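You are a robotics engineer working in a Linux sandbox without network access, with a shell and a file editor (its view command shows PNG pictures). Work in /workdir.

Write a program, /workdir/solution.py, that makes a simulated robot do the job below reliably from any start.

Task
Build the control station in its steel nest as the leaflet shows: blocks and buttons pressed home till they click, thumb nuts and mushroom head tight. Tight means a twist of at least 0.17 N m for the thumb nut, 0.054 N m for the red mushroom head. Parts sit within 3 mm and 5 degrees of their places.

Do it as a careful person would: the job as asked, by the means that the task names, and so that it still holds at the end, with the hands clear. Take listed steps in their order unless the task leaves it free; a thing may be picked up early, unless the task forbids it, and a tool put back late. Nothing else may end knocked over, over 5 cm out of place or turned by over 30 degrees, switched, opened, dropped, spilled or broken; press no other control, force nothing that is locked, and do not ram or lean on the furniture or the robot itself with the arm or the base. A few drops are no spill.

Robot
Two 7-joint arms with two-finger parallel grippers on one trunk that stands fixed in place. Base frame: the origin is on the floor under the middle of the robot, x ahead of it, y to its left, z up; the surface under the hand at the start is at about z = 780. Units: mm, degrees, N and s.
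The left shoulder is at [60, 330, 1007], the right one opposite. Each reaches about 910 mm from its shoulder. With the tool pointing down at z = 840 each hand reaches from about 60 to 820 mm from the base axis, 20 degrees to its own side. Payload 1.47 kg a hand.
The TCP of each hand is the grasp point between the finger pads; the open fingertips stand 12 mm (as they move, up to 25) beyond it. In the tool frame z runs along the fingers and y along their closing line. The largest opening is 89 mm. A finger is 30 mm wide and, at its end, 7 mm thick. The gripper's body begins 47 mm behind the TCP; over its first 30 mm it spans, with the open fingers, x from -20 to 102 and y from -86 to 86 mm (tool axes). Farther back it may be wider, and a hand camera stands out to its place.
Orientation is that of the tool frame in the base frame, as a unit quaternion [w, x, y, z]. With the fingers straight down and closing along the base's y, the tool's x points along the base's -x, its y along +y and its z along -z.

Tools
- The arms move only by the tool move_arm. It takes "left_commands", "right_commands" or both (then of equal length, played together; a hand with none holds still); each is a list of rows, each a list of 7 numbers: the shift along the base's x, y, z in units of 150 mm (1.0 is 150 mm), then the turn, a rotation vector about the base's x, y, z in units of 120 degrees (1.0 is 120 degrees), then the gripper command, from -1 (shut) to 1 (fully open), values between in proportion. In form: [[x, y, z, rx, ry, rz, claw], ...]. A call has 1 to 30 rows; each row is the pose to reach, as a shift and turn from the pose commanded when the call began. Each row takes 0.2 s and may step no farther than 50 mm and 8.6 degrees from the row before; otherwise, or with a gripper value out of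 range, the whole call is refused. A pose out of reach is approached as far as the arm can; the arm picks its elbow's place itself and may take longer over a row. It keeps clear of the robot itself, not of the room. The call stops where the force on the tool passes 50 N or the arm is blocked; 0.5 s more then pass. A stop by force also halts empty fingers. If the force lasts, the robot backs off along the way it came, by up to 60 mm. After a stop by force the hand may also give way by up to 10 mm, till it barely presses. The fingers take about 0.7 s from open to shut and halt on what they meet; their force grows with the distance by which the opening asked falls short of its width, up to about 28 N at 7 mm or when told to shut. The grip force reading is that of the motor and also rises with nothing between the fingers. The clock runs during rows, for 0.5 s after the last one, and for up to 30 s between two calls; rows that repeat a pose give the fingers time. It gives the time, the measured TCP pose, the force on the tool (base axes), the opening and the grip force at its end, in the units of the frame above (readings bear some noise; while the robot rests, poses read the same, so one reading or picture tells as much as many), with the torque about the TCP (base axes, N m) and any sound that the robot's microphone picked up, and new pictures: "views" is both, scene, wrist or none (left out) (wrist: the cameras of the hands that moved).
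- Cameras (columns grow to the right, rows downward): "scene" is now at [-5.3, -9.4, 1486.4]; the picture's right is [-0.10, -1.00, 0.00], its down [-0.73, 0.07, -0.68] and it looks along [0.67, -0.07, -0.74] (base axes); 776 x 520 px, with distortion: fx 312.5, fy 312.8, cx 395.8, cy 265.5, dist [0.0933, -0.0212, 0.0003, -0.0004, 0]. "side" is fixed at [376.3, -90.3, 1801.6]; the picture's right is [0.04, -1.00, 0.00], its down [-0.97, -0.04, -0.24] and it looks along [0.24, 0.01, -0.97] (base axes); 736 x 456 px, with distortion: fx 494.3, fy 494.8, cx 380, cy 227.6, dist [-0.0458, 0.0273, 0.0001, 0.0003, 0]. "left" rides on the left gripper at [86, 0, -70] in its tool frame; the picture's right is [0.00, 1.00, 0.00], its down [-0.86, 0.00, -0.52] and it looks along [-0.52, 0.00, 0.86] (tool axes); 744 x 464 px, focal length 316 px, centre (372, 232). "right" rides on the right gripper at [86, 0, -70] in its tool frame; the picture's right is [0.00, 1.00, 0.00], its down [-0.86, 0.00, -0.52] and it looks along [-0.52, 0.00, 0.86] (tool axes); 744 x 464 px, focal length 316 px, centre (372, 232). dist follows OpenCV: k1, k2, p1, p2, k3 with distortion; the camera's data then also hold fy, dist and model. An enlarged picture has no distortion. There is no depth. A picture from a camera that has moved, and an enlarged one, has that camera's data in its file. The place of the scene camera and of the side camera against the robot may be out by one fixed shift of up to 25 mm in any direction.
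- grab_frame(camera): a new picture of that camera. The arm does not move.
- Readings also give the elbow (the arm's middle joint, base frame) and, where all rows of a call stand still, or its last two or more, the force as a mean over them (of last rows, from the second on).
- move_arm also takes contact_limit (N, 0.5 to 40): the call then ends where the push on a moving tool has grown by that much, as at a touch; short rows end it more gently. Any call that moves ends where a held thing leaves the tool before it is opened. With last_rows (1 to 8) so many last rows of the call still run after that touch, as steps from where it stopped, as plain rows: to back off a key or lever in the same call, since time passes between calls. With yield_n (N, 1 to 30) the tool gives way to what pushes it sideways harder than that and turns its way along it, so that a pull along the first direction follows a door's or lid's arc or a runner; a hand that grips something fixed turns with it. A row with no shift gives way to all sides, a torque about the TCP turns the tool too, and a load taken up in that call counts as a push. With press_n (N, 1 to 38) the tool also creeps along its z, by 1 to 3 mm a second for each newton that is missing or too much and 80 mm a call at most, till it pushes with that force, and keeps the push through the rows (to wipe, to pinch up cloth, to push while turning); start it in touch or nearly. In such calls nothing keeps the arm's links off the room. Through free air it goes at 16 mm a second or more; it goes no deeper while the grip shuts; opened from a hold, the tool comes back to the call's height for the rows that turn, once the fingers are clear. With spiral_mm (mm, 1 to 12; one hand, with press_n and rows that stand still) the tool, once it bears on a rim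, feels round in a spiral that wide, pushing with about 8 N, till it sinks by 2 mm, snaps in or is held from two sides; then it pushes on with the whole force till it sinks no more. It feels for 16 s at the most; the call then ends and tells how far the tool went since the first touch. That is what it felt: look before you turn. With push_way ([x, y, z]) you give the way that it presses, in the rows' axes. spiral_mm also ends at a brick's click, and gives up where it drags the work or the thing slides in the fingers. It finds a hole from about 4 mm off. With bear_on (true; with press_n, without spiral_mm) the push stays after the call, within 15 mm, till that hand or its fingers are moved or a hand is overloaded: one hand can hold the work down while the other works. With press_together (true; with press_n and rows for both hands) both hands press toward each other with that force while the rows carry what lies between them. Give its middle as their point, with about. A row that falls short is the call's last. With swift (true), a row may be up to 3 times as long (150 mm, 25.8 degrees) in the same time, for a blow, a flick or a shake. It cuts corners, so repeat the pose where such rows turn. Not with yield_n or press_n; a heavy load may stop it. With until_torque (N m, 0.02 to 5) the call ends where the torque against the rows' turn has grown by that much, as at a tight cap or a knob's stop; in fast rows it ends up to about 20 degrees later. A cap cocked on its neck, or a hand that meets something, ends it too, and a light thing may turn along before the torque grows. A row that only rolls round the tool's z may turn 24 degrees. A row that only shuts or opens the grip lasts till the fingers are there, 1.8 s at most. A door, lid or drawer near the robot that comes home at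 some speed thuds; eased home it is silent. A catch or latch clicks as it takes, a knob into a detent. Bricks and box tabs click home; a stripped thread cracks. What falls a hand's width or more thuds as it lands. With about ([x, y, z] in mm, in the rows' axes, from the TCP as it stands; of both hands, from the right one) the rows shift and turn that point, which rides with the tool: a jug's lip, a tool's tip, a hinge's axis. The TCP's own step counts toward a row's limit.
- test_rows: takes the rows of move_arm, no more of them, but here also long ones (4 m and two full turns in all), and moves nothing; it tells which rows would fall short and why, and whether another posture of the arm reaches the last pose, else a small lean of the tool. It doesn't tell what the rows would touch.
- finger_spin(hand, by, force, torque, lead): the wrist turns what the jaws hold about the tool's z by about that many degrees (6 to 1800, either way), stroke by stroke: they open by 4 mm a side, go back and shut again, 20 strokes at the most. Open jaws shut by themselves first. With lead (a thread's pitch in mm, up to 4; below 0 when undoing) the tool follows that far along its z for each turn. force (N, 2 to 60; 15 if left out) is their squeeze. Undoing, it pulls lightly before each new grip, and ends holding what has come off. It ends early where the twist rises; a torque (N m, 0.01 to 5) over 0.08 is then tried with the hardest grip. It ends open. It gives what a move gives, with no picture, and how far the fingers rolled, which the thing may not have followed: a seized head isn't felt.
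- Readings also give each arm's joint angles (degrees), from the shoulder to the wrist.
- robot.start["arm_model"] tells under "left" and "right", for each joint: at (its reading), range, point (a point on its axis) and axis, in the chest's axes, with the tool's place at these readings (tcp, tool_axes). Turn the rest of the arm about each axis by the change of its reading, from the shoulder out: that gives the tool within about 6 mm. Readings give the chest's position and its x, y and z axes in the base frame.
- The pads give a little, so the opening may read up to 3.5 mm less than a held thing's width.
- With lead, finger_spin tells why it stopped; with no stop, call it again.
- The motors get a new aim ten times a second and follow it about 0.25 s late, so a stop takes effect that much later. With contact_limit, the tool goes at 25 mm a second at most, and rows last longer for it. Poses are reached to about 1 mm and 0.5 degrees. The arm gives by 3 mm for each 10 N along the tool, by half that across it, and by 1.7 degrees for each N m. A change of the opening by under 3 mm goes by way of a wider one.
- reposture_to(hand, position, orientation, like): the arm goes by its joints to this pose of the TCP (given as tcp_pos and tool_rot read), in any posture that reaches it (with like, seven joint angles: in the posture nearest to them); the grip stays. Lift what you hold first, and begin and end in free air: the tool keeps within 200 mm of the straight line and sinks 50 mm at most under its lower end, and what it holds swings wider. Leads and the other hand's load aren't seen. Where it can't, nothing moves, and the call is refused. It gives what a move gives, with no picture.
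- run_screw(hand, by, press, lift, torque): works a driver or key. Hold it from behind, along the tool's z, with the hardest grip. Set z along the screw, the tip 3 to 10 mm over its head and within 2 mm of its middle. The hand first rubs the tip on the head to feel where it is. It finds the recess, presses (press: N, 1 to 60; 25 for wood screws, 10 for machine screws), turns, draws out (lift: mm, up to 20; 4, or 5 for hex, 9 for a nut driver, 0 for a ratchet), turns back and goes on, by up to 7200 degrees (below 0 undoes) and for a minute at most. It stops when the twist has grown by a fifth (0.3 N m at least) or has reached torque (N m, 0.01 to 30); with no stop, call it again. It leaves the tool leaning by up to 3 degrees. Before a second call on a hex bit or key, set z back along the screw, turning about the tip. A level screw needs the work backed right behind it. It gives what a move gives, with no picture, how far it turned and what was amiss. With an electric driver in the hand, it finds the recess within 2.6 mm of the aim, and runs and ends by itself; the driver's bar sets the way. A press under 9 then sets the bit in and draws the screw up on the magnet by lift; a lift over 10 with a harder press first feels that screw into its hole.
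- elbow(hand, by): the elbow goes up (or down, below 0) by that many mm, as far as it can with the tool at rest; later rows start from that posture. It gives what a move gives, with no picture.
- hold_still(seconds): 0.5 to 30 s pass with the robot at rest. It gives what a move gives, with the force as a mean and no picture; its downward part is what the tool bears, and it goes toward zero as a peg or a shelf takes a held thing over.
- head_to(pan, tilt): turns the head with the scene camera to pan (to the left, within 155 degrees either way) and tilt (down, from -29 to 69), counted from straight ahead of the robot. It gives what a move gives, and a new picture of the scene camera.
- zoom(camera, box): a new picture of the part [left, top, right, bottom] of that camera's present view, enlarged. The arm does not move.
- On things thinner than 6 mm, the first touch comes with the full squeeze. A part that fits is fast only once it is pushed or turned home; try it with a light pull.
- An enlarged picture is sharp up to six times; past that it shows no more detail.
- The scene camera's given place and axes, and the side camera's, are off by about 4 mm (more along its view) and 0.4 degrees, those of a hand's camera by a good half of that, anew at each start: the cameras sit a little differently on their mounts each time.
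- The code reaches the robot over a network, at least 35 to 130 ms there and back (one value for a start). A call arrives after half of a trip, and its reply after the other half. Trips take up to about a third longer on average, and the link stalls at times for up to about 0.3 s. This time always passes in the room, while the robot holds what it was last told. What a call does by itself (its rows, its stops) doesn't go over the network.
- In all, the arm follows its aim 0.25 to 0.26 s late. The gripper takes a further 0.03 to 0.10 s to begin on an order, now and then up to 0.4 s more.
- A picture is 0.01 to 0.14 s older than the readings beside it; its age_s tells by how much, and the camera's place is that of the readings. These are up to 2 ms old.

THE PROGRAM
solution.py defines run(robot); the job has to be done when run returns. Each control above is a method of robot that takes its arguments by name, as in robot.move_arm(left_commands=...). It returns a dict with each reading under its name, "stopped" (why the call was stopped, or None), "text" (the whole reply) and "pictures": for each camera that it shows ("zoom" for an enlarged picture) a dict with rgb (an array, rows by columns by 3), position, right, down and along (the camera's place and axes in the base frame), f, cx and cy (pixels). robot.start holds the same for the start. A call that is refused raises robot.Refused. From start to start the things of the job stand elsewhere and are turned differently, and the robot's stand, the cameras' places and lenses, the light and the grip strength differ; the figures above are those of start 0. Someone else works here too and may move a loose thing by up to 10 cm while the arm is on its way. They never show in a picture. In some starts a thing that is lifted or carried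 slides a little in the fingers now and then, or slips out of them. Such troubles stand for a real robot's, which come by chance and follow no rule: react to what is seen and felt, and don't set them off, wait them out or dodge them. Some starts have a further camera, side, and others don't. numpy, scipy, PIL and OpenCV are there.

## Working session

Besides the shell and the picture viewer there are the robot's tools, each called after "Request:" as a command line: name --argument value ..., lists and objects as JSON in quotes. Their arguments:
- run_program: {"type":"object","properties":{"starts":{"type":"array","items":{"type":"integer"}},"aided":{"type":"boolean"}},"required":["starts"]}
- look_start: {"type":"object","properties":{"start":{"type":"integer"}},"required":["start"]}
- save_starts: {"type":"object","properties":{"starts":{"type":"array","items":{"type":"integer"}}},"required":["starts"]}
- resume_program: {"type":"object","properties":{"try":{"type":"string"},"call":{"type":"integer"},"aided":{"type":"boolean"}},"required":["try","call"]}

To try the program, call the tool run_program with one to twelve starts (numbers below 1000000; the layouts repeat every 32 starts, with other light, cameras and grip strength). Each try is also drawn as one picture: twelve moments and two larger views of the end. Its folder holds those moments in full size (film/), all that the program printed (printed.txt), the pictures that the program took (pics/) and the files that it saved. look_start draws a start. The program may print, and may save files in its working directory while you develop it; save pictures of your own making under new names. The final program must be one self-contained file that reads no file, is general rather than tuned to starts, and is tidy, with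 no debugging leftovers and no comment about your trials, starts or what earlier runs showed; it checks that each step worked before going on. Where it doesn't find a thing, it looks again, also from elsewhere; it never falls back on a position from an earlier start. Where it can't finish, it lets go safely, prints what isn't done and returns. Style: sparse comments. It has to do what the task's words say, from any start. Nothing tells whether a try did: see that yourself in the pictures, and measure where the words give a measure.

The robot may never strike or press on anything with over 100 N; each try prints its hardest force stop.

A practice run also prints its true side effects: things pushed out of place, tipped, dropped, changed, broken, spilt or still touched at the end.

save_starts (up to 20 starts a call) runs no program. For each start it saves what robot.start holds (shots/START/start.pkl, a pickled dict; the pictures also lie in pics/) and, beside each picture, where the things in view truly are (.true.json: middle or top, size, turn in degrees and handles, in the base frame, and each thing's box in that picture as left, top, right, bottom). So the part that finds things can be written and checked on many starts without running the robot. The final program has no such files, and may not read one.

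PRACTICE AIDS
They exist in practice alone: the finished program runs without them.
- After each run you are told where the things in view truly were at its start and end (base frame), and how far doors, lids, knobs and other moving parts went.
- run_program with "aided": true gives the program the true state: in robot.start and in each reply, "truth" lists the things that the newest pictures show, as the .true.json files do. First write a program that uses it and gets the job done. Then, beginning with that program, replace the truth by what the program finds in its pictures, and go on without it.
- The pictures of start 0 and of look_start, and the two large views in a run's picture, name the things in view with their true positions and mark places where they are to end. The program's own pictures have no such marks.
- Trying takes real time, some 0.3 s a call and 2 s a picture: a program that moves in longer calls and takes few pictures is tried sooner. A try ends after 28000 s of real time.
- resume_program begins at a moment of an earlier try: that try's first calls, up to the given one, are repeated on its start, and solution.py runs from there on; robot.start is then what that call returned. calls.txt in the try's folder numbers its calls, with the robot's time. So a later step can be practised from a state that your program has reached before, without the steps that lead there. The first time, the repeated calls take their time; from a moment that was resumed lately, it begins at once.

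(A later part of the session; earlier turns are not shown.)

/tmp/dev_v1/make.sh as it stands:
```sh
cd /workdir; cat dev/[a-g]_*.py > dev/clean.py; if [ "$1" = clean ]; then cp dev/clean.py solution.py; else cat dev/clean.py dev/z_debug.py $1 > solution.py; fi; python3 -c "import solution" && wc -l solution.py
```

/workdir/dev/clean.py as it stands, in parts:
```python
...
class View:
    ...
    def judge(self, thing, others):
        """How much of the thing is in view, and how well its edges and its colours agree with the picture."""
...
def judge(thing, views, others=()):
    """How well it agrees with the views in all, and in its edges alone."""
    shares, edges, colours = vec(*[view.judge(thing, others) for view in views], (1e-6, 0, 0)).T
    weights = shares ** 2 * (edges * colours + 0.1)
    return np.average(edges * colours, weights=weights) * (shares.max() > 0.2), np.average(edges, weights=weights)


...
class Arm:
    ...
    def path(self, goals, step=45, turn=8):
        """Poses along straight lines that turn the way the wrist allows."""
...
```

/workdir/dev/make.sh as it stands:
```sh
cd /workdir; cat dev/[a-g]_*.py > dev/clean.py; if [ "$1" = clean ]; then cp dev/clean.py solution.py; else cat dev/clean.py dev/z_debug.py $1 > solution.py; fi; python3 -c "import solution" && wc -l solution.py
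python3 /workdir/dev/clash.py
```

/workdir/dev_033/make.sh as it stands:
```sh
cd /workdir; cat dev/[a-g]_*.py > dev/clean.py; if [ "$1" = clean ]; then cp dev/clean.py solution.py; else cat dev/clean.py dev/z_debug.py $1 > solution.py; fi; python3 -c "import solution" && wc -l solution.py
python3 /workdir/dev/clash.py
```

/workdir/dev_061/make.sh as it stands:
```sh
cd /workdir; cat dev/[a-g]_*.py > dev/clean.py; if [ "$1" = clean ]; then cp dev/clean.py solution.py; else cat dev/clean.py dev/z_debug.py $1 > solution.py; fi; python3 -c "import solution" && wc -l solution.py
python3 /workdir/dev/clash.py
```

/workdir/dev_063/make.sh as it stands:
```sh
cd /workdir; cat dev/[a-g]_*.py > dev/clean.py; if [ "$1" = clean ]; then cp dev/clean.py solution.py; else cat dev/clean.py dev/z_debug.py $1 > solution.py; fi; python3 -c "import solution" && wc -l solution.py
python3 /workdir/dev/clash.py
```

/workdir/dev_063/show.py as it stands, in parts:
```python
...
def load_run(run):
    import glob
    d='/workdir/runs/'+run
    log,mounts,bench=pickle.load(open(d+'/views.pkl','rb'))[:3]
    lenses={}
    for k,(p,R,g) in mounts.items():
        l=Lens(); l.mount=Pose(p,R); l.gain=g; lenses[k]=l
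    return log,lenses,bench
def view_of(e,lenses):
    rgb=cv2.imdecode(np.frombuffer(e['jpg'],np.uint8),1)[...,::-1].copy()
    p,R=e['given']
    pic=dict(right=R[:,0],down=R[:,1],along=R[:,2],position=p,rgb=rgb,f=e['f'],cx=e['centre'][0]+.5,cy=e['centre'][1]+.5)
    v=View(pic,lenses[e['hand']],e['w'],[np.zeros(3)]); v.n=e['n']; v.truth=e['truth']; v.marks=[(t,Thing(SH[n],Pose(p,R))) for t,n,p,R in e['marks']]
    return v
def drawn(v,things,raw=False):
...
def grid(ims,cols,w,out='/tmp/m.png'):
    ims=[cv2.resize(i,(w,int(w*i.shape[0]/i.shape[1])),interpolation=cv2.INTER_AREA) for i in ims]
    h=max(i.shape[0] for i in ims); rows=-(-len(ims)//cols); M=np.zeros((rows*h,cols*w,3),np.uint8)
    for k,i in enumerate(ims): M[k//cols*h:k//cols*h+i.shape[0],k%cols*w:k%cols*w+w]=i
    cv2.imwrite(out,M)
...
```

Request:
run_program --starts '[50,51,55,57]' --aided true

```text
start 50: the program ran to its end; ended at 1325 s after 680 calls; force stops 0; side effects: none; picture: runs/066_start50/film.png
truly, at the start (base frame, mm): steel nest middle [624.0, 128.0, 789.0], turned -93.0 degrees; station box middle [546.0, 408.0, 817.0], turned -91.0 degrees; cable gland middle [670.0, 505.0, 794.0], turned 117.0 degrees; cable gland middle [463.0, 245.0, 790.0], turned 138.0 degrees; station cover middle [632.0, 374.0, 795.0], turned 78.0 degrees; green contact block middle [641.0, -139.0, 801.0], turned -76.0 degrees; blue lamp block middle [512.0, -261.0, 801.0], turned 17.0 degrees; red contact block middle [787.0, 172.0, 798.0], turned 35.0 degrees; thumb nut middle [530.0, 188.0, 788.0], turned -124.0 degrees; thumb nut middle [478.0, -171.0, 788.0], turned 125.0 degrees; green run button middle [625.0, -268.0, 797.0], turned 54.0 degrees; blue pilot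 lens middle [492.0, 56.0, 794.0], turned 12.0 degrees; stop actuator middle [752.0, 24.0, 799.0], turned 21.0 degrees; red mushroom head middle [554.0, -123.0, 795.0], turned 38.0 degrees; button tray middle [608.0, -155.0, 787.0], turned -90.0 degrees; orange wooden block middle [486.0, -399.0, 802.0], turned -5.0 degrees
truly, at the end (base frame, mm): steel nest middle [624.0, 128.0, 789.0], turned -93.0 degrees; station box middle [624.0, 128.0, 823.0], turned -92.0 degrees; cable gland middle [629.0, 232.0, 810.0], turned 88.0 degrees; cable gland middle [620.0, 23.0, 810.0], turned -93.0 degrees; station cover middle [624.0, 128.0, 831.0], turned -93.0 degrees; green contact block middle [626.0, 170.0, 812.0], turned 87.0 degrees; blue lamp block middle [624.0, 128.0, 812.0], turned -92.0 degrees; red contact block middle [622.0, 86.0, 812.0], turned -92.0 degrees; thumb nut middle [628.0, 208.0, 856.0], turned -126.0 degrees; thumb nut middle [621.0, 48.0, 856.0], turned 147.0 degrees; green run button middle [383.0, 199.0, 793.0], turned 39.0 degrees; blue pilot lens middle [492.0, 56.0, 794.0], turned 12.0 degrees; stop actuator middle [752.0, 24.0, 799.0], turned 21.0 degrees; red mushroom head middle [624.0, -104.0, 795.0], turned 45.0 degrees; orange wooden block middle [486.0, -399.0, 802.0], turned -5.0 degrees; yellow wooden block middle [486.0, -469.0, 802.0], turned 6.0 degrees
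truly, parts that move: green test key slides from 0 (shut) to 2 (open) mm: -0 at the start, -0 to -0 on the way, -0 at the end; front probe pin slides from 0 (shut) to 2 (open) mm: -0 at the start, -0 to -0 on the way, -0 at the end; rear probe pin slides from 0 (shut) to 2 (open) mm: -0 at the start, -0 to -0 on the way, -0 at the end
^
  File "solution.py", line 2126, in _
    if time.time()-D.t0>D.cap: raise Enough()
                               ^^^^^^^^^^^^^^
<run_path>.Enough

start 51: the program ran to its end; ended at 1322 s after 681 calls; force stops 0; side effects: none; picture: runs/066_start51/film.png
truly, at the start (base frame, mm): steel nest middle [578.0, 72.0, 789.0], turned -86.0 degrees; station box middle [494.0, 357.0, 817.0], turned -84.0 degrees; cable gland middle [648.0, 432.0, 794.0], turned -84.0 degrees; cable gland middle [715.0, 137.0, 790.0], turned 131.0 degrees; station cover middle [584.0, 366.0, 795.0], turned -84.0 degrees; green contact block middle [499.0, -150.0, 801.0], turned 101.0 degrees; blue lamp block middle [629.0, -126.0, 801.0], turned 113.0 degrees; red contact block middle [475.0, 45.0, 797.0], turned -93.0 degrees; thumb nut middle [700.0, -43.0, 788.0], turned -113.0 degrees; thumb nut middle [688.0, -142.0, 788.0], turned -5.0 degrees; green run button middle [545.0, -319.0, 797.0], turned -20.0 degrees; blue pilot lens middle [718.0, 75.0, 795.0], turned -156.0 degrees; stop actuator middle [449.0, -18.0, 799.0], turned -22.0 degrees; red mushroom head middle [620.0, -265.0, 795.0], turned 83.0 degrees; button tray middle [558.0, -205.0, 787.0], turned -90.0 degrees; orange wooden block middle [438.0, -421.0, 802.0], turned -3.0 degrees
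truly, at the end (base frame, mm): steel nest middle [578.0, 71.0, 789.0], turned -86.0 degrees; station box middle [579.0, 71.0, 823.0], turned -86.0 degrees; cable gland middle [587.0, -33.0, 810.0], turned -86.0 degrees; cable gland middle [572.0, 175.0, 810.0], turned 94.0 degrees; station cover middle [580.0, 70.0, 831.0], turned -86.0 degrees; green contact block middle [576.0, 113.0, 812.0], turned 94.0 degrees; blue lamp block middle [579.0, 71.0, 812.0], turned 94.0 degrees; red contact block middle [582.0, 29.0, 812.0], turned 94.0 degrees; thumb nut middle [573.0, 151.0, 856.0], turned -101.0 degrees; thumb nut middle [585.0, -9.0, 856.0], turned -168.0 degrees; green run button middle [577.0, 112.0, 845.0], turned -46.0 degrees; blue pilot lens middle [580.0, 70.0, 847.0], turned 84.0 degrees; stop actuator middle [410.0, 64.0, 794.0], turned 17.0 degrees; red mushroom head middle [620.0, -265.0, 795.0], turned 83.0 degrees; button tray middle [558.0, -205.0, 787.0], turned -90.0 degrees; housing tray middle [562.0, 363.0, 787.0], turned -84.0 degrees
^
  File "solution.py", line 2126, in _
    if time.time()-D.t0>D.cap: raise Enough()
                               ^^^^^^^^^^^^^^
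<run_path>.Enough

start 55: the program ran to its end; ended at 1304 s after 606 calls; force stops 0; side effects: none; picture: runs/066_start55/film.png
truly, at the start (base frame, mm): steel nest middle [565.0, 126.0, 789.0], turned -87.0 degrees; station box middle [492.0, 410.0, 817.0], turned -91.0 degrees; cable gland middle [655.0, 399.0, 794.0], turned -102.0 degrees; cable gland middle [655.0, 201.0, 790.0], turned 34.0 degrees; station cover middle [582.0, 408.0, 795.0], turned -91.0 degrees; green contact block middle [461.0, -77.0, 801.0], turned 160.0 degrees; blue lamp block middle [601.0, -128.0, 801.0], turned -71.0 degrees; red contact block middle [686.0, 41.0, 797.0], turned 40.0 degrees; thumb nut middle [421.0, 18.0, 788.0], turned 91.0 degrees; thumb nut middle [725.0, 100.0, 788.0], turned -95.0 degrees; green run button middle [623.0, -214.0, 797.0], turned 90.0 degrees; blue pilot lens middle [473.0, 141.0, 794.0], turned -150.0 degrees; stop actuator middle [564.0, -58.0, 803.0], turned -93.0 degrees; red mushroom head middle [494.0, -225.0, 795.0], turned 144.0 degrees; button tray middle [558.0, -155.0, 787.0], turned -90.0 degrees; housing tray middle [560.0, 408.0, 787.0], turned -91.0 degrees
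truly, at the end (base frame, mm): steel nest middle [565.0, 126.0, 789.0], turned -87.0 degrees; station box middle [565.0, 126.0, 823.0], turned -87.0 degrees; cable gland middle [571.0, 22.0, 810.0], turned -87.0 degrees; cable gland middle [543.0, 40.0, 830.0], turned -89.0 degrees; station cover middle [582.0, 408.0, 795.0], turned -91.0 degrees; green contact block middle [563.0, 168.0, 812.0], turned -88.0 degrees; blue lamp block middle [565.0, 126.0, 812.0], turned -88.0 degrees; red contact block middle [567.0, 84.0, 812.0], turned 93.0 degrees; thumb nut middle [421.0, 18.0, 788.0], turned 91.0 degrees; thumb nut middle [725.0, 100.0, 788.0], turned -95.0 degrees; green run button middle [623.0, -214.0, 797.0], turned 90.0 degrees; blue pilot lens middle [473.0, 141.0, 794.0], turned -150.0 degrees; stop actuator middle [564.0, -58.0, 803.0], turned -92.0 degrees; red mushroom head middle [494.0, -225.0, 795.0], turned 144.0 degrees; yellow wooden block middle [433.0, -432.0, 802.0], turned -14.0 degrees; orange wooden block middle [456.0, -366.0, 802.0], turned -25.0 degrees
truly, parts that move: green test key slides from 0 (shut) to 2 (open) mm: -0 at the start, -0 to -0 on the way, -0 at the end; rear probe pin slides from 0 (shut) to 2 (open) mm: -0 at the start, -0 to -0 on the way, -0 at the end; front probe pin slides from 0 (shut) to 2 (open) mm: -0 at the start, -0 to -0 on the way, -0 at the end; pendant enabling bar slides from 0 (shut) to 2 (open) mm: -0 at the start, -0 to -0 on the way, -0 at the end
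^
  File "solution.py", line 2126, in _
    if time.time()-D.t0>D.cap: raise Enough()
                               ^^^^^^^^^^^^^^
<run_path>.Enough

start 57: the program ran to its end; ended at 1323 s after 703 calls; force stops 0; side effects: none; picture: runs/066_start57/film.png
truly, at the start (base frame, mm): steel nest middle [626.0, 130.0, 789.0], turned -94.0 degrees; station box middle [540.0, 415.0, 817.0], turned -90.0 degrees; cable gland middle [698.0, 382.0, 794.0], turned 128.0 degrees; cable gland middle [721.0, 212.0, 790.0], turned 53.0 degrees; station cover middle [630.0, 415.0, 795.0], turned -90.0 degrees; green contact block middle [728.0, 90.0, 797.0], turned -176.0 degrees; blue lamp block middle [549.0, -33.0, 801.0], turned 92.0 degrees; red contact block middle [632.0, -73.0, 801.0], turned -48.0 degrees; thumb nut middle [505.0, 117.0, 788.0], turned -110.0 degrees; thumb nut middle [799.0, 21.0, 788.0], turned 138.0 degrees; green run button middle [648.0, -258.0, 797.0], turned 157.0 degrees; blue pilot lens middle [707.0, -162.0, 798.0], turned 134.0 degrees; stop actuator middle [473.0, -64.0, 799.0], turned -19.0 degrees; red mushroom head middle [516.0, -149.0, 795.0], turned -139.0 degrees; housing tray middle [608.0, 415.0, 787.0], turned -90.0 degrees; button tray middle [608.0, -155.0, 787.0], turned -90.0 degrees
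truly, at the end (base frame, mm): steel nest middle [626.0, 130.0, 789.0], turned -94.0 degrees; station box middle [627.0, 131.0, 823.0], turned -94.0 degrees; cable gland middle [634.0, 235.0, 810.0], turned 87.0 degrees; cable gland middle [621.0, 27.0, 810.0], turned -94.0 degrees; station cover middle [627.0, 131.0, 831.0], turned -93.0 degrees; green contact block middle [629.0, 173.0, 812.0], turned -94.0 degrees; blue lamp block middle [627.0, 131.0, 812.0], turned 86.0 degrees; red contact block middle [624.0, 89.0, 812.0], turned -94.0 degrees; thumb nut middle [632.0, 211.0, 856.0], turned -85.0 degrees; thumb nut middle [622.0, 51.0, 856.0], turned 60.0 degrees; green run button middle [474.0, 20.0, 793.0], turned -136.0 degrees; blue pilot lens middle [554.0, 182.0, 797.0], turned -155.0 degrees; stop actuator middle [473.0, -64.0, 799.0], turned -19.0 degrees; red mushroom head middle [516.0, -149.0, 795.0], turned -139.0 degrees; yellow wooden block middle [518.0, -430.0, 802.0], turned 4.0 degrees; orange wooden block middle [520.0, -360.0, 802.0], turned -7.0 degrees
^
  File "solution.py", line 2126, in _
    if time.time()-D.t0>D.cap: raise Enough()
                               ^^^^^^^^^^^^^^
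<run_path>.Enough
```

```bash
cd /workdir; sh dev/make.sh clean >/dev/null; for s in 50 51 55 57; do echo == $s; grep -E "LIES|TROUBLE|found|PLAN|RESULT|TIP|FAILED" runs/066_start$s/log.txt | grep -v "slipped" | sed -E 's/ w [0-9]+ op.*lean/ lean/; s/err xy.*tilt/tilt/; s/ real [0-9]+//; s/ +/ /g; s/^\[ ?[0-9]+ //' | cut -c1-120; done
```

```text
== 50
c130] PLAN box [547. 409. 780.] direct left cost 2.5 lean 0
c152] RESULT box True
c162] PLAN green contact block [ 641. -140. 784.] direct right cost 5.3 lean 22
c173] LIES green contact block [552. -97. 794.] [784.0, 804.0] tilt 90 yaw 15.0
c184] found mushroom head 0.77 [ 624. -104. 784.] tilt 0.0/0
c184] found green contact block 0.64 [ 569. -103. 794.] tilt 90.0/90
c194] PLAN green contact block [ 569. -103. 794.] relay to [ 410. -100. 784.] right cost 13.3 lean 32
c215] PLAN green contact block [ 410. -100. 780.] direct left cost 0.8 lean 0
c235] RESULT green contact block True
c247] PLAN blue lamp block [ 512. -261. 784.] direct right cost 4.6 lean 12
c267] RESULT blue lamp block True
c276] PLAN red contact block [785. 172. 783.] direct left cost 4.5 lean 22
c287] LIES red contact block [820. 101. 790.] [780.0, 800.0] tilt 90 yaw -105.0
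c308] found red contact block 0.82 [802. 100. 790.] tilt 90.0/90
c308] PLAN red contact block [802. 100. 790.] relay to [400. 42. 794.] left cost 15.2 lean 112
c329] PLAN red contact block [400. 42. 796.] relay to [410. 20. 784.] right cost 9.5 lean 66
c334] TROUBLE it is not where it was
c345] found red contact block 0.72 [400. 42. 790.] tilt 90.0/90
c345] PLAN red contact block [400. 42. 790.] relay to [410. 20. 784.] left cost 13.4 lean 32
c367] PLAN red contact block [410. 19. 780.] direct left cost 0.9 lean 0
c388] RESULT red contact block True
c397] PLAN gland [462. 245. 780.] direct left cost 0.9 lean 0
c417] RESULT gland True
c426] PLAN gland [672. 506. 780.] direct left cost 8.5 lean 12
c435] TIP
c438] LIES cable gland [670. 259. 802.] [786.0, 818.0] tilt 22 yaw 52.0
c459] found housing tray 0.51 [615. 415. 780.] tilt 0.1/0
c459] found gland 0.56 [671. 257. 785.] tilt 2.0/22
c459] PLAN gland [671. 257. 785.] direct left cost 3.9 lean 0
c533] TROUBLE it does not go in
c538] PLAN gland [450. 170. 780.] direct left cost 0.9 lean 0
c558] RESULT gland True
c558] PLAN cover [633. 371. 780.] direct left cost 1.9 lean 0
c578] RESULT cover True
c578] PLAN thumb nut [531. 188. 780.] direct left cost 0.2 lean 0
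c599] RESULT thumb nut True
c599] PLAN thumb nut [ 478. -171. 780.] direct left cost 1.6 lean 0
c608] LIES thumb nut [627. 207. 856.] [848.0, 864.0] tilt 0 yaw -126.0
c608] LIES thumb nut [559. -46. 792.] [784.0, 800.0] tilt 0 yaw 102.0
c622] found thumb nut 0.80 [560. -47. 784.] tilt 0.0/0
c622] PLAN thumb nut [560. -47. 784.] direct left cost 0.3 lean 0
c643] RESULT thumb nut True
c643] PLAN run button [ 625. -268. 784.] direct right cost 7.4 lean 12
== 51
c87] found blue lamp block 0.70 [ 629. -126. 784.] tilt 0.0/0
c87] PLAN box [494. 356. 784.] direct left cost 1.0 lean 0
c100] LIES station box [498. 282. 823.] [784.0, 862.0] tilt 4 yaw -86.0
c112] found box 0.69 [498. 280. 789.] tilt 3.6/4
c112] PLAN box [498. 280. 789.] direct left cost 0.7 lean 0
c132] RESULT box True
c132] PLAN green contact block [ 499. -150. 784.] direct left cost 0.8 lean 0
c142] LIES green contact block [536. 3. 815.] [798.0, 833.0] tilt 0 yaw 94.0
c153] found green contact block 0.81 [537. 3. 798.] tilt 0.6/0
c153] PLAN green contact block [537. 3. 798.] direct left cost 1.7 lean 0
c174] RESULT green contact block True
c174] PLAN blue lamp block [ 629. -127. 784.] direct right cost 0.7 lean 0
c193] RESULT blue lamp block True
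c193] PLAN red contact block [475. 44. 780.] direct left cost 0.8 lean 0
c203] LIES red contact block [410. 24. 801.] [780.0, 821.0] tilt 81 yaw 19.0
c224] found red contact block 0.78 [400. 44. 796.] tilt 90.0/90
c224] PLAN red contact block [400. 44. 796.] relay to [440. 120. 784.] right cost 9.6 lean 66
c240] PLAN red contact block [441. 120. 780.] direct right cost 0.9 lean 0
c259] RESULT red contact block True
c259] PLAN gland [715. 137. 780.] direct left cost 1.3 lean 0
c268] TIP
c271] LIES cable gland [736. 10. 790.] [780.0, 800.0] tilt 180 yaw 71.0
c282] found gland 0.74 [737. 10. 780.] tilt 0.0/180
c282] PLAN gland [648. 432. 784.] direct left cost 4.1 lean 0
c303] RESULT gland True
c303] PLAN gland [737. 10. 780.] relay to [670. 110. 780.] left cost 18.4 lean 22
c316] PLAN gland [670. 110. 780.] direct left cost 1.1 lean 0
c336] RESULT gland True
c336] PLAN cover [584. 365. 784.] direct left cost 0.4 lean 0
c355] RESULT cover True
c355] PLAN thumb nut [700. -44. 780.] direct right cost 3.3 lean 12
c366] LIES thumb nut [598. 103. 850.] [842.0, 858.0] tilt 0 yaw -103.0
c378] found thumb nut 0.72 [598. 103. 842.] tilt 0.0/0
c378] PLAN thumb nut [598. 103. 842.] direct left cost 0.1 lean 0
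c397] RESULT thumb nut True
c397] PLAN thumb nut [ 688. -142. 780.] direct right cost 1.3 lean 0
c408] LIES thumb nut [573. 151. 856.] [848.0, 864.0] tilt 0 yaw -101.0
c408] LIES thumb nut [ 651. -109. 796.] [780.0, 811.0] tilt 90 yaw 93.0
c419] found thumb nut 0.75 [ 659. -109. 796.] tilt 90.0/90
c419] PLAN thumb nut [ 659. -109. 796.] relay to [ 370. -150. 784.] left cost 14.1 lean 32
c423] TROUBLE it needs another grip
c423] PLAN thumb nut [ 659. -109. 793.] relay to [ 362. -150. 796.] right cost 10.0 lean 90
c437] PLAN thumb nut [ 370. -150. 780.] direct right cost 0.2 lean 0
c443] TROUBLE the fingers missed it
c454] found thumb nut 0.74 [ 362. -152. 792.] tilt 90.0/90
c454] PLAN thumb nut [ 362. -152. 792.] relay to [ 370. -150. 784.] left cost 15.1 lean 66
c469] PLAN thumb nut [ 371. -151. 780.] direct left cost 0.2 lean 0
c488] RESULT thumb nut True
c488] PLAN run button [ 545. -320. 784.] direct right cost 2.8 lean 0
c509] RESULT run button True
c509] PLAN pilot lens [718. 75. 780.] direct left cost 4.2 lean 0
c521] LIES blue pilot lens [670. -4. 795.] [778.0, 811.0] tilt 88 yaw -177.0
c533] found pilot lens 0.65 [671. -18. 794.] tilt 90.0/91
c533] PLAN pilot lens [671. -18. 794.] relay to [440. 134. 798.] right cost 10.8 w 29.0 op 37.0 [ 0. 6. 14.5] lean 90
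c538] TROUBLE it is not where it was
c547] found pilot lens 0.65 [729. -69. 794.] tilt 90.0/91
c547] PLAN pilot lens [729. -69. 794.] relay to [360. -40. 784.] left cost 11.3 lean 58
c561] PLAN pilot lens [360. -41. 780.] direct left cost 0.8 lean 0
c580] RESULT pilot lens True
c580] PLAN stop actuator [449. -18. 780.] direct left cost 0.8 lean 0
c588] TIP
c591] LIES stop actuator [384. 82. 794.] [766.0, 822.0] tilt 128 yaw -123.0
c616] found stop actuator 0.54 [608. 52. 813.] tilt 90.7/128
c616] TROUBLE no hand can get hold of it
== 55
c87] PLAN box [492. 410. 783.] direct left cost 1.0 lean 0
c101] LIES station box [501. 314. 825.] [784.0, 866.0] tilt 5 yaw -96.0
c113] found box 0.69 [501. 312. 791.] tilt 4.6/5
c113] PLAN box [501. 312. 791.] direct left cost 0.7 lean 0
c133] RESULT box True
c133] PLAN green contact block [461. -77. 783.] direct left cost 0.9 lean 0
c156] RESULT green contact block True
c156] PLAN blue lamp block [ 601. -128. 783.] direct right cost 2.1 lean 0
c177] RESULT blue lamp block True
c177] PLAN red contact block [686. 41. 779.] direct left cost 2.4 lean 12
c199] RESULT red contact block True
c199] PLAN gland [655. 201. 779.] direct left cost 0.7 lean 0
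c209] LIES cable gland [546. 38. 830.] [820.0, 840.0] tilt 0 yaw -80.0
c231] found gland 0.52 [542. 45. 817.] tilt 91.1/0
c231] PLAN gland [654. 399. 783.] direct left cost 6.8 lean 0
c251] RESULT gland True
c251] TROUBLE no hand can get hold of it
c261] found gland 0.63 [540. 204. 808.] tilt 69.4/0
c261] TROUBLE no hand can get hold of it
c271] found gland 0.60 [545. 50. 859.] tilt 94.4/0
c271] PLAN gland [545. 50. 859.] relay to [460. 70. 783.] right cost 7.2 lean 30
c277] TROUBLE it is not where it was
c411] found gland 0.55 [ 847. -381. 780.] tilt 6.6/3
c411] PLAN gland [ 847. -381. 780.] relay to [740. -90. 779.] right cost 9.6 lean 22
c414] TROUBLE it is not where it was
c502] found gland 0.46 [858. 60. 779.] tilt 0.0/3
c502] TROUBLE no hand can get hold of it
== 57
c87] found housing tray 0.77 [608. 415. 780.] tilt 0.1/0
c87] PLAN box [540. 415. 784.] direct left cost 1.1 lean 0
c110] found box 0.66 [547. 376. 784.] tilt 0.0/0
c110] PLAN box [547. 376. 784.] direct left cost 0.7 lean 0
c131] RESULT box True
c131] PLAN green contact block [728. 90. 780.] direct left cost 3.8 lean 12
c142] LIES green contact block [704. 146. 794.] [780.0, 807.0] tilt 91 yaw -14.0
c153] found green contact block 0.72 [700. 130. 793.] tilt 90.0/90
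c153] PLAN green contact block [700. 130. 793.] relay to [420. 170. 784.] left cost 13.3 lean 66
c167] PLAN green contact block [421. 171. 780.] direct left cost 0.8 lean 0
c187] RESULT green contact block True
c187] PLAN blue lamp block [549. -33. 784.] direct left cost 1.0 lean 0
c196] LIES blue lamp block [578. 40. 815.] [798.0, 833.0] tilt 0 yaw 88.0
c219] found blue lamp block 0.72 [578. 40. 798.] tilt 0.4/0
c219] PLAN blue lamp block [578. 40. 798.] direct left cost 1.6 lean 0
c239] RESULT blue lamp block True
c239] PLAN red contact block [632. -73. 784.] direct right cost 2.4 lean 12
c258] RESULT red contact block True
c258] PLAN gland [721. 212. 780.] direct left cost 1.5 lean 0
c282] RESULT gland True
c282] PLAN gland [699. 382. 784.] direct left cost 1.6 lean 0
c291] LIES cable gland [633. 297. 800.] [784.0, 816.0] tilt 90 yaw 72.0
c291] LIES cable gland [621. 27. 810.] [799.0, 820.0] tilt 3 yaw -94.0
c303] found gland 0.70 [643. 294. 800.] tilt 90.0/90
c303] PLAN cover [630. 415. 784.] relay to [400. 450. 780.] left cost 0.4 lean 0
c316] PLAN gland [643. 294. 800.] relay to [420. 290. 800.] left cost 10.6 lean 90
c328] PLAN gland [420. 290. 796.] relay to [420. 280. 784.] left cost 13.1 lean 24
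c340] PLAN gland [420. 281. 780.] direct left cost 0.9 lean 0
c360] RESULT gland True
c360] PLAN cover [400. 450. 780.] direct left cost 0.4 lean 0
c380] RESULT cover True
c380] PLAN thumb nut [505. 118. 780.] direct left cost 0.2 lean 0
c389] LIES thumb nut [521. 126. 788.] [780.0, 796.0] tilt 0 yaw -96.0
c400] found thumb nut 0.83 [521. 126. 780.] tilt 0.0/0
c400] PLAN thumb nut [521. 126. 780.] direct left cost 0.7 lean 0
c420] RESULT thumb nut True
c420] PLAN thumb nut [800. 21. 780.] direct left cost 7.4 lean 30
c492] TROUBLE it does not go in
c497] PLAN thumb nut [501. 50. 780.] direct left cost 0.7 lean 0
c515] RESULT thumb nut True
c515] PLAN run button [ 648. -258. 784.] relay to [460. 50. 780.] right cost 0.0 lean 0
c518] TROUBLE it is not where it was
c527] found run button 0.76 [ 652. -179. 784.] tilt 0.0/0
c527] PLAN run button [ 652. -179. 784.] relay to [460. 50. 780.] right cost 0.5 lean 0
c536] LIES green run button [475. 22. 793.] [780.0, 806.0] tilt 180 yaw -135.0
c548] found run button 0.63 [475. 22. 805.] tilt 180.0/180
c548] TROUBLE no hand can get hold of it
c559] found run button 0.77 [474. 23. 806.] tilt 172.2/180
c559] PLAN run button [474. 23. 806.] relay to [427. 40. 798.] right cost 11.2 lean 156
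c564] TROUBLE it is not where it was
c574] found run button 0.66 [475. 22. 805.] tilt 180.0/180
c574] TROUBLE no hand can get hold of it
c584] found run button 0.75 [475. 23. 807.] tilt 173.1/180
c584] PLAN run button [475. 23. 807.] relay to [427. 40. 798.] right cost 11.1 lean 156
c589] TROUBLE it is not where it was
c599] found run button 0.73 [474. 23. 808.] tilt 174.1/180
c599] PLAN run button [474. 23. 808.] relay to [427. 40. 798.] left cost 11.0 lean 156
c601] TROUBLE it is not where it was
c601] RESULT run button False
c610] found run button 0.68 [475. 22. 805.] tilt 180.0/180
c610] PLAN pilot lens [ 707. -161. 784.] direct right cost 5.3 lean 12
c622] LIES blue pilot lens [544. 224. 795.] [775.0, 815.0] tilt 65 yaw -156.0
c647] found pilot lens 0.49 [552. 180. 810.] tilt 166.9/135
c647] PLAN pilot lens [552. 180. 810.] relay to [436. 180. 798.] right cost 13.9 lean 156
c651] TROUBLE it is not where it was
```

```bash
cd /workdir; grep -E "c5[5-9][0-9]\]|c6[0-9][0-9]\]" runs/066_start57/log.txt | grep -E "confirm|search \(0" | cut -c1-150; echo; sed -n '/LIES stop act/,$p' runs/066_start51/log.txt | grep -E "search|TROUBLE" | cut -c1-150;  echo; sed -n '/LIES cable/,$p' runs/066_start55/log.txt | grep -E "search \(0|search \(\)" | cut -c1-150 | head -4; echo;  sed -n '/PLAN run button/,$p' runs/066_start50/log.txt | grep -E "search|TROUBLE|DROP" | cut -c1-150; echo; grep -E "c4[2-9][0-9]\]" runs/066_start57/log.txt | grep -vE "went|moved" | cut -c1-150 | head -34
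```

```text
[ 952 c559] search (0, 0.6) {} 0s views [149, 152] [475.  22.] missing ['run button']
[ 973 c564]   confirm(free) #153 run button sc 0.77 [474.2  23.2 806.5] err xy [0.6 0.2] foot -0.1 yaw 0.0 tilt 172.2/180
[ 992 c574] search (0, 0.6) {} 0s views [154, 157] [476.  22.] missing ['run button']
[1014 c584] search (0, 0.6) {} 0s views [158, 161] [475.  22.] missing ['run button']
[1035 c589]   confirm(free) #162 run button sc 0.75 [474.5  23.2 807.1] err xy [ 0.4 -0. ] foot 0.6 yaw 0.0 tilt 173.1/180
[1054 c599] search (0, 0.6) {} 0s views [163, 166] [475.  22.] missing ['run button']
[1064 c601]   confirm(free) #167 run button sc 0.73 [474.4  23.  807.6] err xy [0.4 0.2] foot 1.3 yaw 0.0 tilt 174.1/180
[1081 c610] search (0, 0.6) {} 0s views [168, 171] [475.  22.] missing ['run button']
[1101 c615]   confirm #172 pilot lens sc 0.84 [ 707.1 -162.1  783.9] err xy [ 0.  -0.1] foot -0.1 yaw 0.0 tilt 0.0/0
[1134 c634] search (0, 0.6) {} 0s views [174, 177] [499.  64.] missing ['pilot lens']
[1193 c647] search (0, 0.6) {} 0s views [178, 181] [ 707. -162.] missing ['pilot lens']
[1216 c651]   confirm(free) #182 pilot lens sc 0.49 [552.  180.3 810.2] err xy [0.5 0.3] foot 8.2 yaw 0.0 tilt 166.9/135
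[1242 c663] search (0, 0.6) {} 0s views [183, 186] [555. 182.] missing ['pilot lens']

[1088 c592] TROUBLE it slipped out of the fingers
[1109 c603] search (0, 0.6) {} 0s views [168, 171] [549.   7.] missing ['stop actuator']
[1109 c603] search (1, 0.6) {} 12s views [168, 171] [549.   7.] missing ['stop actuator']
[1109 c603] search (2, 0.6) {} 30s views [168, 171] [549.   7.] missing ['stop actuator']
[1109 c603] search (3, 0.6) {} 14s views [168, 171] [549.   7.] missing ['stop actuator']
[1169 c616] search (0, 0.6) {} 0s views [172, 175] [449. -18.] missing ['stop actuator']
[1169 c616] search (1, 0.6) {} 11s views [172, 175] [449. -18.] missing ['stop actuator']
[1169 c616] search (2, 0.6) {} 19s views [172, 175] [449. -18.] missing ['stop actuator']
[1169 c616] search (3, 0.6) {} 17s views [172, 175] [449. -18.] missing ['stop actuator']
[1169 c616] TROUBLE no hand can get hold of it
[1219 c627] search (0, 0.6) {} 1s views [176, 179] [609.  33.] missing ['stop actuator']
[1219 c627] search (1, 0.6) {} 7s views [176, 179] [609.  33.] missing ['stop actuator']
[1219 c627] search (2, 0.6) {} 26s views [176, 179] [609.  33.] missing ['stop actuator']
[1219 c627] search (3, 0.6) {} 12s views [176, 179] [609.  33.] missing ['stop actuator']

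[ 357 c221] search (0, 0.6) {} 8s views [67, 70] [536.  20.] missing ['gland']
[ 401 c231] search (0, 0.6) {} 8s views [71, 74] [655. 201.] missing ['gland']
[ 475 c261] search (0, 0.6) {} 10s views [80, 83] [543.  35.] missing ['gland']
[ 524 c271] search (0, 0.6) {} 10s views [84, 87] [550. 205.] missing ['gland']

[1224 c651] DROP run button 27 30
[1232 c654] TROUBLE it slipped out of the fingers
[1252 c665] search (0, 0.6) {} 0s views [192, 195] [603. 195.] missing ['run button']
[1252 c665] search (1, 0.6) {} 11s views [192, 195] [603. 195.] missing ['run button']
[1252 c665] search (2, 0.6) {} 24s views [192, 195] [603. 195.] missing ['run button']
[1252 c665] search (3, 0.6) {} 14s views [192, 195] [603. 195.] missing ['run button']
[1310 c678] search (0, 0.6) {} 0s views [196, 199] [ 625. -268.] missing ['run button']
[1310 c678] search (1, 0.6) {} 3s views [196, 199] [ 625. -268.] missing ['run button']
[1310 c678] search (2, 0.6) {} 2s views [196, 199] [ 625. -268.] missing ['run button']
[1310 c678] search (3, 0.6) {} 5s views [196, 199] [ 625. -268.] missing ['run button']

[ 738 c420]   verify #124 thumb nut sc 0.88 [632.2 211.1 847.8] err xy [0.2 0.1] foot -0.2 yaw 0.0 tilt 0.1/0
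[ 738 c420]       off seat [-0.74 -0.23  6.06]
[ 738 c420] RESULT thumb nut True real 1040
[ 738 c420] PLAN thumb nut [800.  21. 780.] direct left cost 7.4 w 24 op 36 [ 0.   0.  11.5] lean 30 real 1041
[ 741 c422]   confirm #125 thumb nut sc 0.84 [799.5  21.1 780. ] err xy [0.5 0.1] foot -0.0 yaw 0.0 tilt 0.0/0
[ 742 c423]   settle 1 [ 0.2 -0.1  0.3] [ 0.2 -0.2 -0.2]
[ 745 c424]   feel False [-0.2 -0.5 -0.4] F [ 0.6 -0.2  0.5]
[ 746 c426]   load #126 thumb nut sc 0.94 [796.6  22.8 777.6] err xy [-2.1  1. ] foot -3.7 yaw 0.0 tilt 10.3/0
[ 746 c426]       SHIFT [-3.34  0.01  0.4 ] [  0.01 -10.52  -0.02] w 24.9
[ 748 c427]   feel False [ 0.   0.6 -0.3] F [-0.2  0.2 -0.7]
[ 751 c429]   load #127 thumb nut sc 0.94 [639.9  78.3 882.8] err xy [-1.1  1.2] foot -0.2 yaw 0.0 tilt 0.0/10
[ 751 c429]   base #127 cover sc 0.86 [628.2 131.8 819.6] err xy [0.2 0.8] foot -0.6 yaw 0.5 tilt 0.1/0
[ 755 c431]   feel False [0.1 0.8 0.2] F [-0.3  0.   0.2]
[ 755 c432]   load #128 thumb nut sc 0.90 [623.4  52.4 860.5] err xy [-1.6  0.4] foot -0.6 yaw 0.0 tilt 0.0/11
[ 755 c432]   base #128 cover sc 0.72 [628.  131.8 819.6] err xy [0.  0.8] foot -0.6 yaw 0.4 tilt 0.1/0
[ 757 c434]   settle 2 [ 0.2 -0.2  0.4] [ 0.2 -0.1  0. ]
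[ 759 c435]   press 3 [ 0.2 -0.1 17.4] -> [ 0.4 -0.1 12.7] F [-1.7  0.3  1.7] w 24.9
[ 760 c436]   slide 3 [ 0.4 -0.1 12.7] -> [ 0.5 -0.1 12.8] F [-0.8 -0.5  2.7] w 24.9
[ 761 c437]   slide 3 [ 0.5 -0.1 12.8] -> [ 0.2  2.  12.2] F [-0.2  0.4  2.4] w 24.9
[ 762 c438]   slide 3 [ 0.2  2.  12.2] -> [ 0.   2.  12.2] F [0.1 0.8 4.2] w 24.9
[ 764 c439]   slide 3 [ 0.   2.  12.2] -> [-0.   1.9 12.2] F [0.5 0.2 1.2] w 24.9
[ 765 c440]   slide 3 [-0.   1.9 12.2] -> [-0.1  1.9 12.2] F [-1.   0.4  2.7] w 24.9
[ 766 c441]   slide 3 [-0.1  1.9 12.2] -> [-0.1  1.9 12.2] F [-0.1  1.   2.3] w 24.9
[ 767 c442]   slide 3 [-0.1  1.9 12.2] -> [-0.2  1.9 12.2] F [-0.7  0.4  2.3] w 24.9
[ 768 c443]   slide 3 [-0.2  1.9 12.2] -> [-0.2  1.8 12.2] F [-0.7  0.7  3.1] w 24.9
[ 770 c444]   slide 3 [-0.2  1.8 12.2] -> [-0.2  1.8 12.2] F [-0.5  0.2  3.7] w 24.9
[ 771 c445]   slide 3 [-0.2  1.8 12.2] -> [-0.2  1.8 12.2] F [-0.3  0.3  2.9] w 24.9
[ 772 c446]   slide 3 [-0.2  1.8 12.2] -> [-0.2  1.8 12.2] F [-0.5  1.1  3.8] w 24.9
[ 773 c447]   slide 3 [-0.2  1.8 12.2] -> [-0.7  2.3 12.4] F [-1.4  1.9  2.4] w 24.9
[ 774 c448]   slide 3 [-0.7  2.3 12.4] -> [-0.8  2.3 12.3] F [0.3 0.3 2.1] w 24.9
[ 776 c449]   slide 3 [-0.8  2.3 12.3] -> [-0.8  2.2 12.3] F [0.  0.5 3. ] w 24.9
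[ 777 c450]   slide 3 [-0.8  2.2 12.3] -> [-0.9  2.2 12.3] F [-0.4  1.3  2.3] w 24.9
[ 778 c451]   slide 3 [-0.9  2.2 12.3] -> [-1.2  2.6 12.3] F [ 0.8 -1.1  2.7] w 24.9
[ 779 c452]   slide 3 [-1.2  2.6 12.3] -> [-1.2  2.7 12.3] F [ 0.1 -0.1  2.7] w 24.9
```

```bash
cd /workdir; cat > /tmp/nt.py <<'E'
import sys; sys.path.insert(0,'/workdir/dev')
from show import *
log,lenses,_=load_run('066_start57'); ims=[]
for n in (125,126):
    v=view_of(log[n-1],lenses); t=view_of(log[124],lenses).marks[0][1]; ims+=[drawn(v,[t])]
ims.append(drawn(v,[v.marks[0][1]]))
for n in (153,162,182):
    v=view_of(log[n-1],lenses); t=v.marks[0][1]; ims+=[drawn(v,[t])]; print(n,np.round(v.judge(t,[]),2))
log,lenses,_=load_run('066_start51')
for n in (172,173,175): ims.append(drawn(view_of(log[n-1],lenses),[]))
grid(ims,3,620)
E
python3 /tmp/nt.py
```

```text
Traceback (most recent call last):
  File "/tmp/nt.py", line 2, in <module>
    from show import *
  File "/workdir/dev/show.py", line 3, in <module>
    from lib import *
  File "/workdir/dev/lib.py", line 2, in <module>
    for _f in sorted(glob.glob('/workdir/dev/[a-g]_*.py')): exec(compile(open(_f).read(),_f,'exec'))
                                                            ~~~~^^^^^^^^^^^^^^^^^^^^^^^^^^^^^^^^^^^^
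  File "/workdir/dev/a_base.py", line 10, in <module>
    from scipy import ndimage
  File "/tmp/nt.py", line 3, in <module>
    log,lenses,_=load_run('066_start57'); ims=[]
                 ^^^^^^^^
NameError: name 'load_run' is not defined
```

View /tmp/m.png

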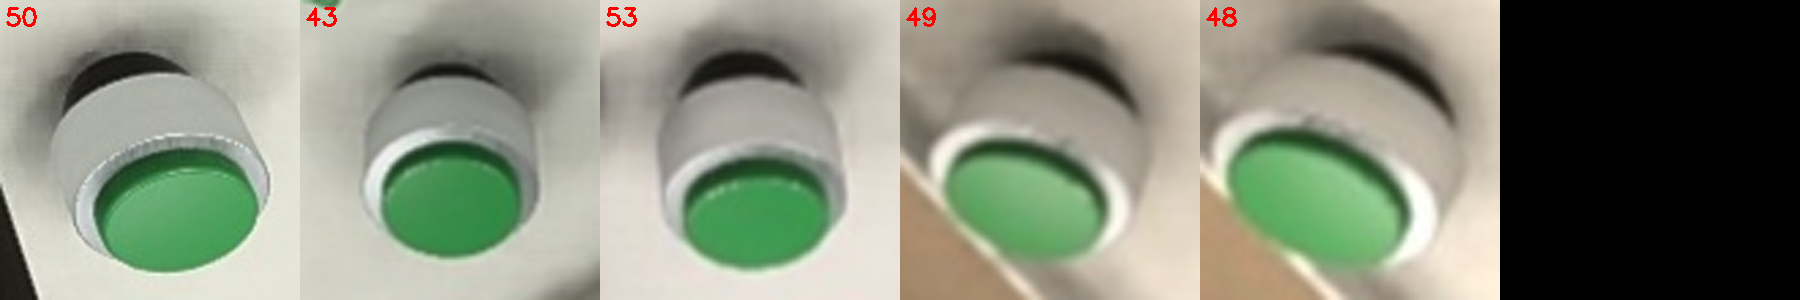

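```bash
cd /workdir; mv /tmp/nt.py /tmp/nutt.py; rm -rf /tmp/__pycache__/nt.*; python3 /tmp/nutt.py
```

```text
153 [1.   0.56 0.43]
162 [1.   0.42 0.43]
182 [1.   0.36 0.66]
```

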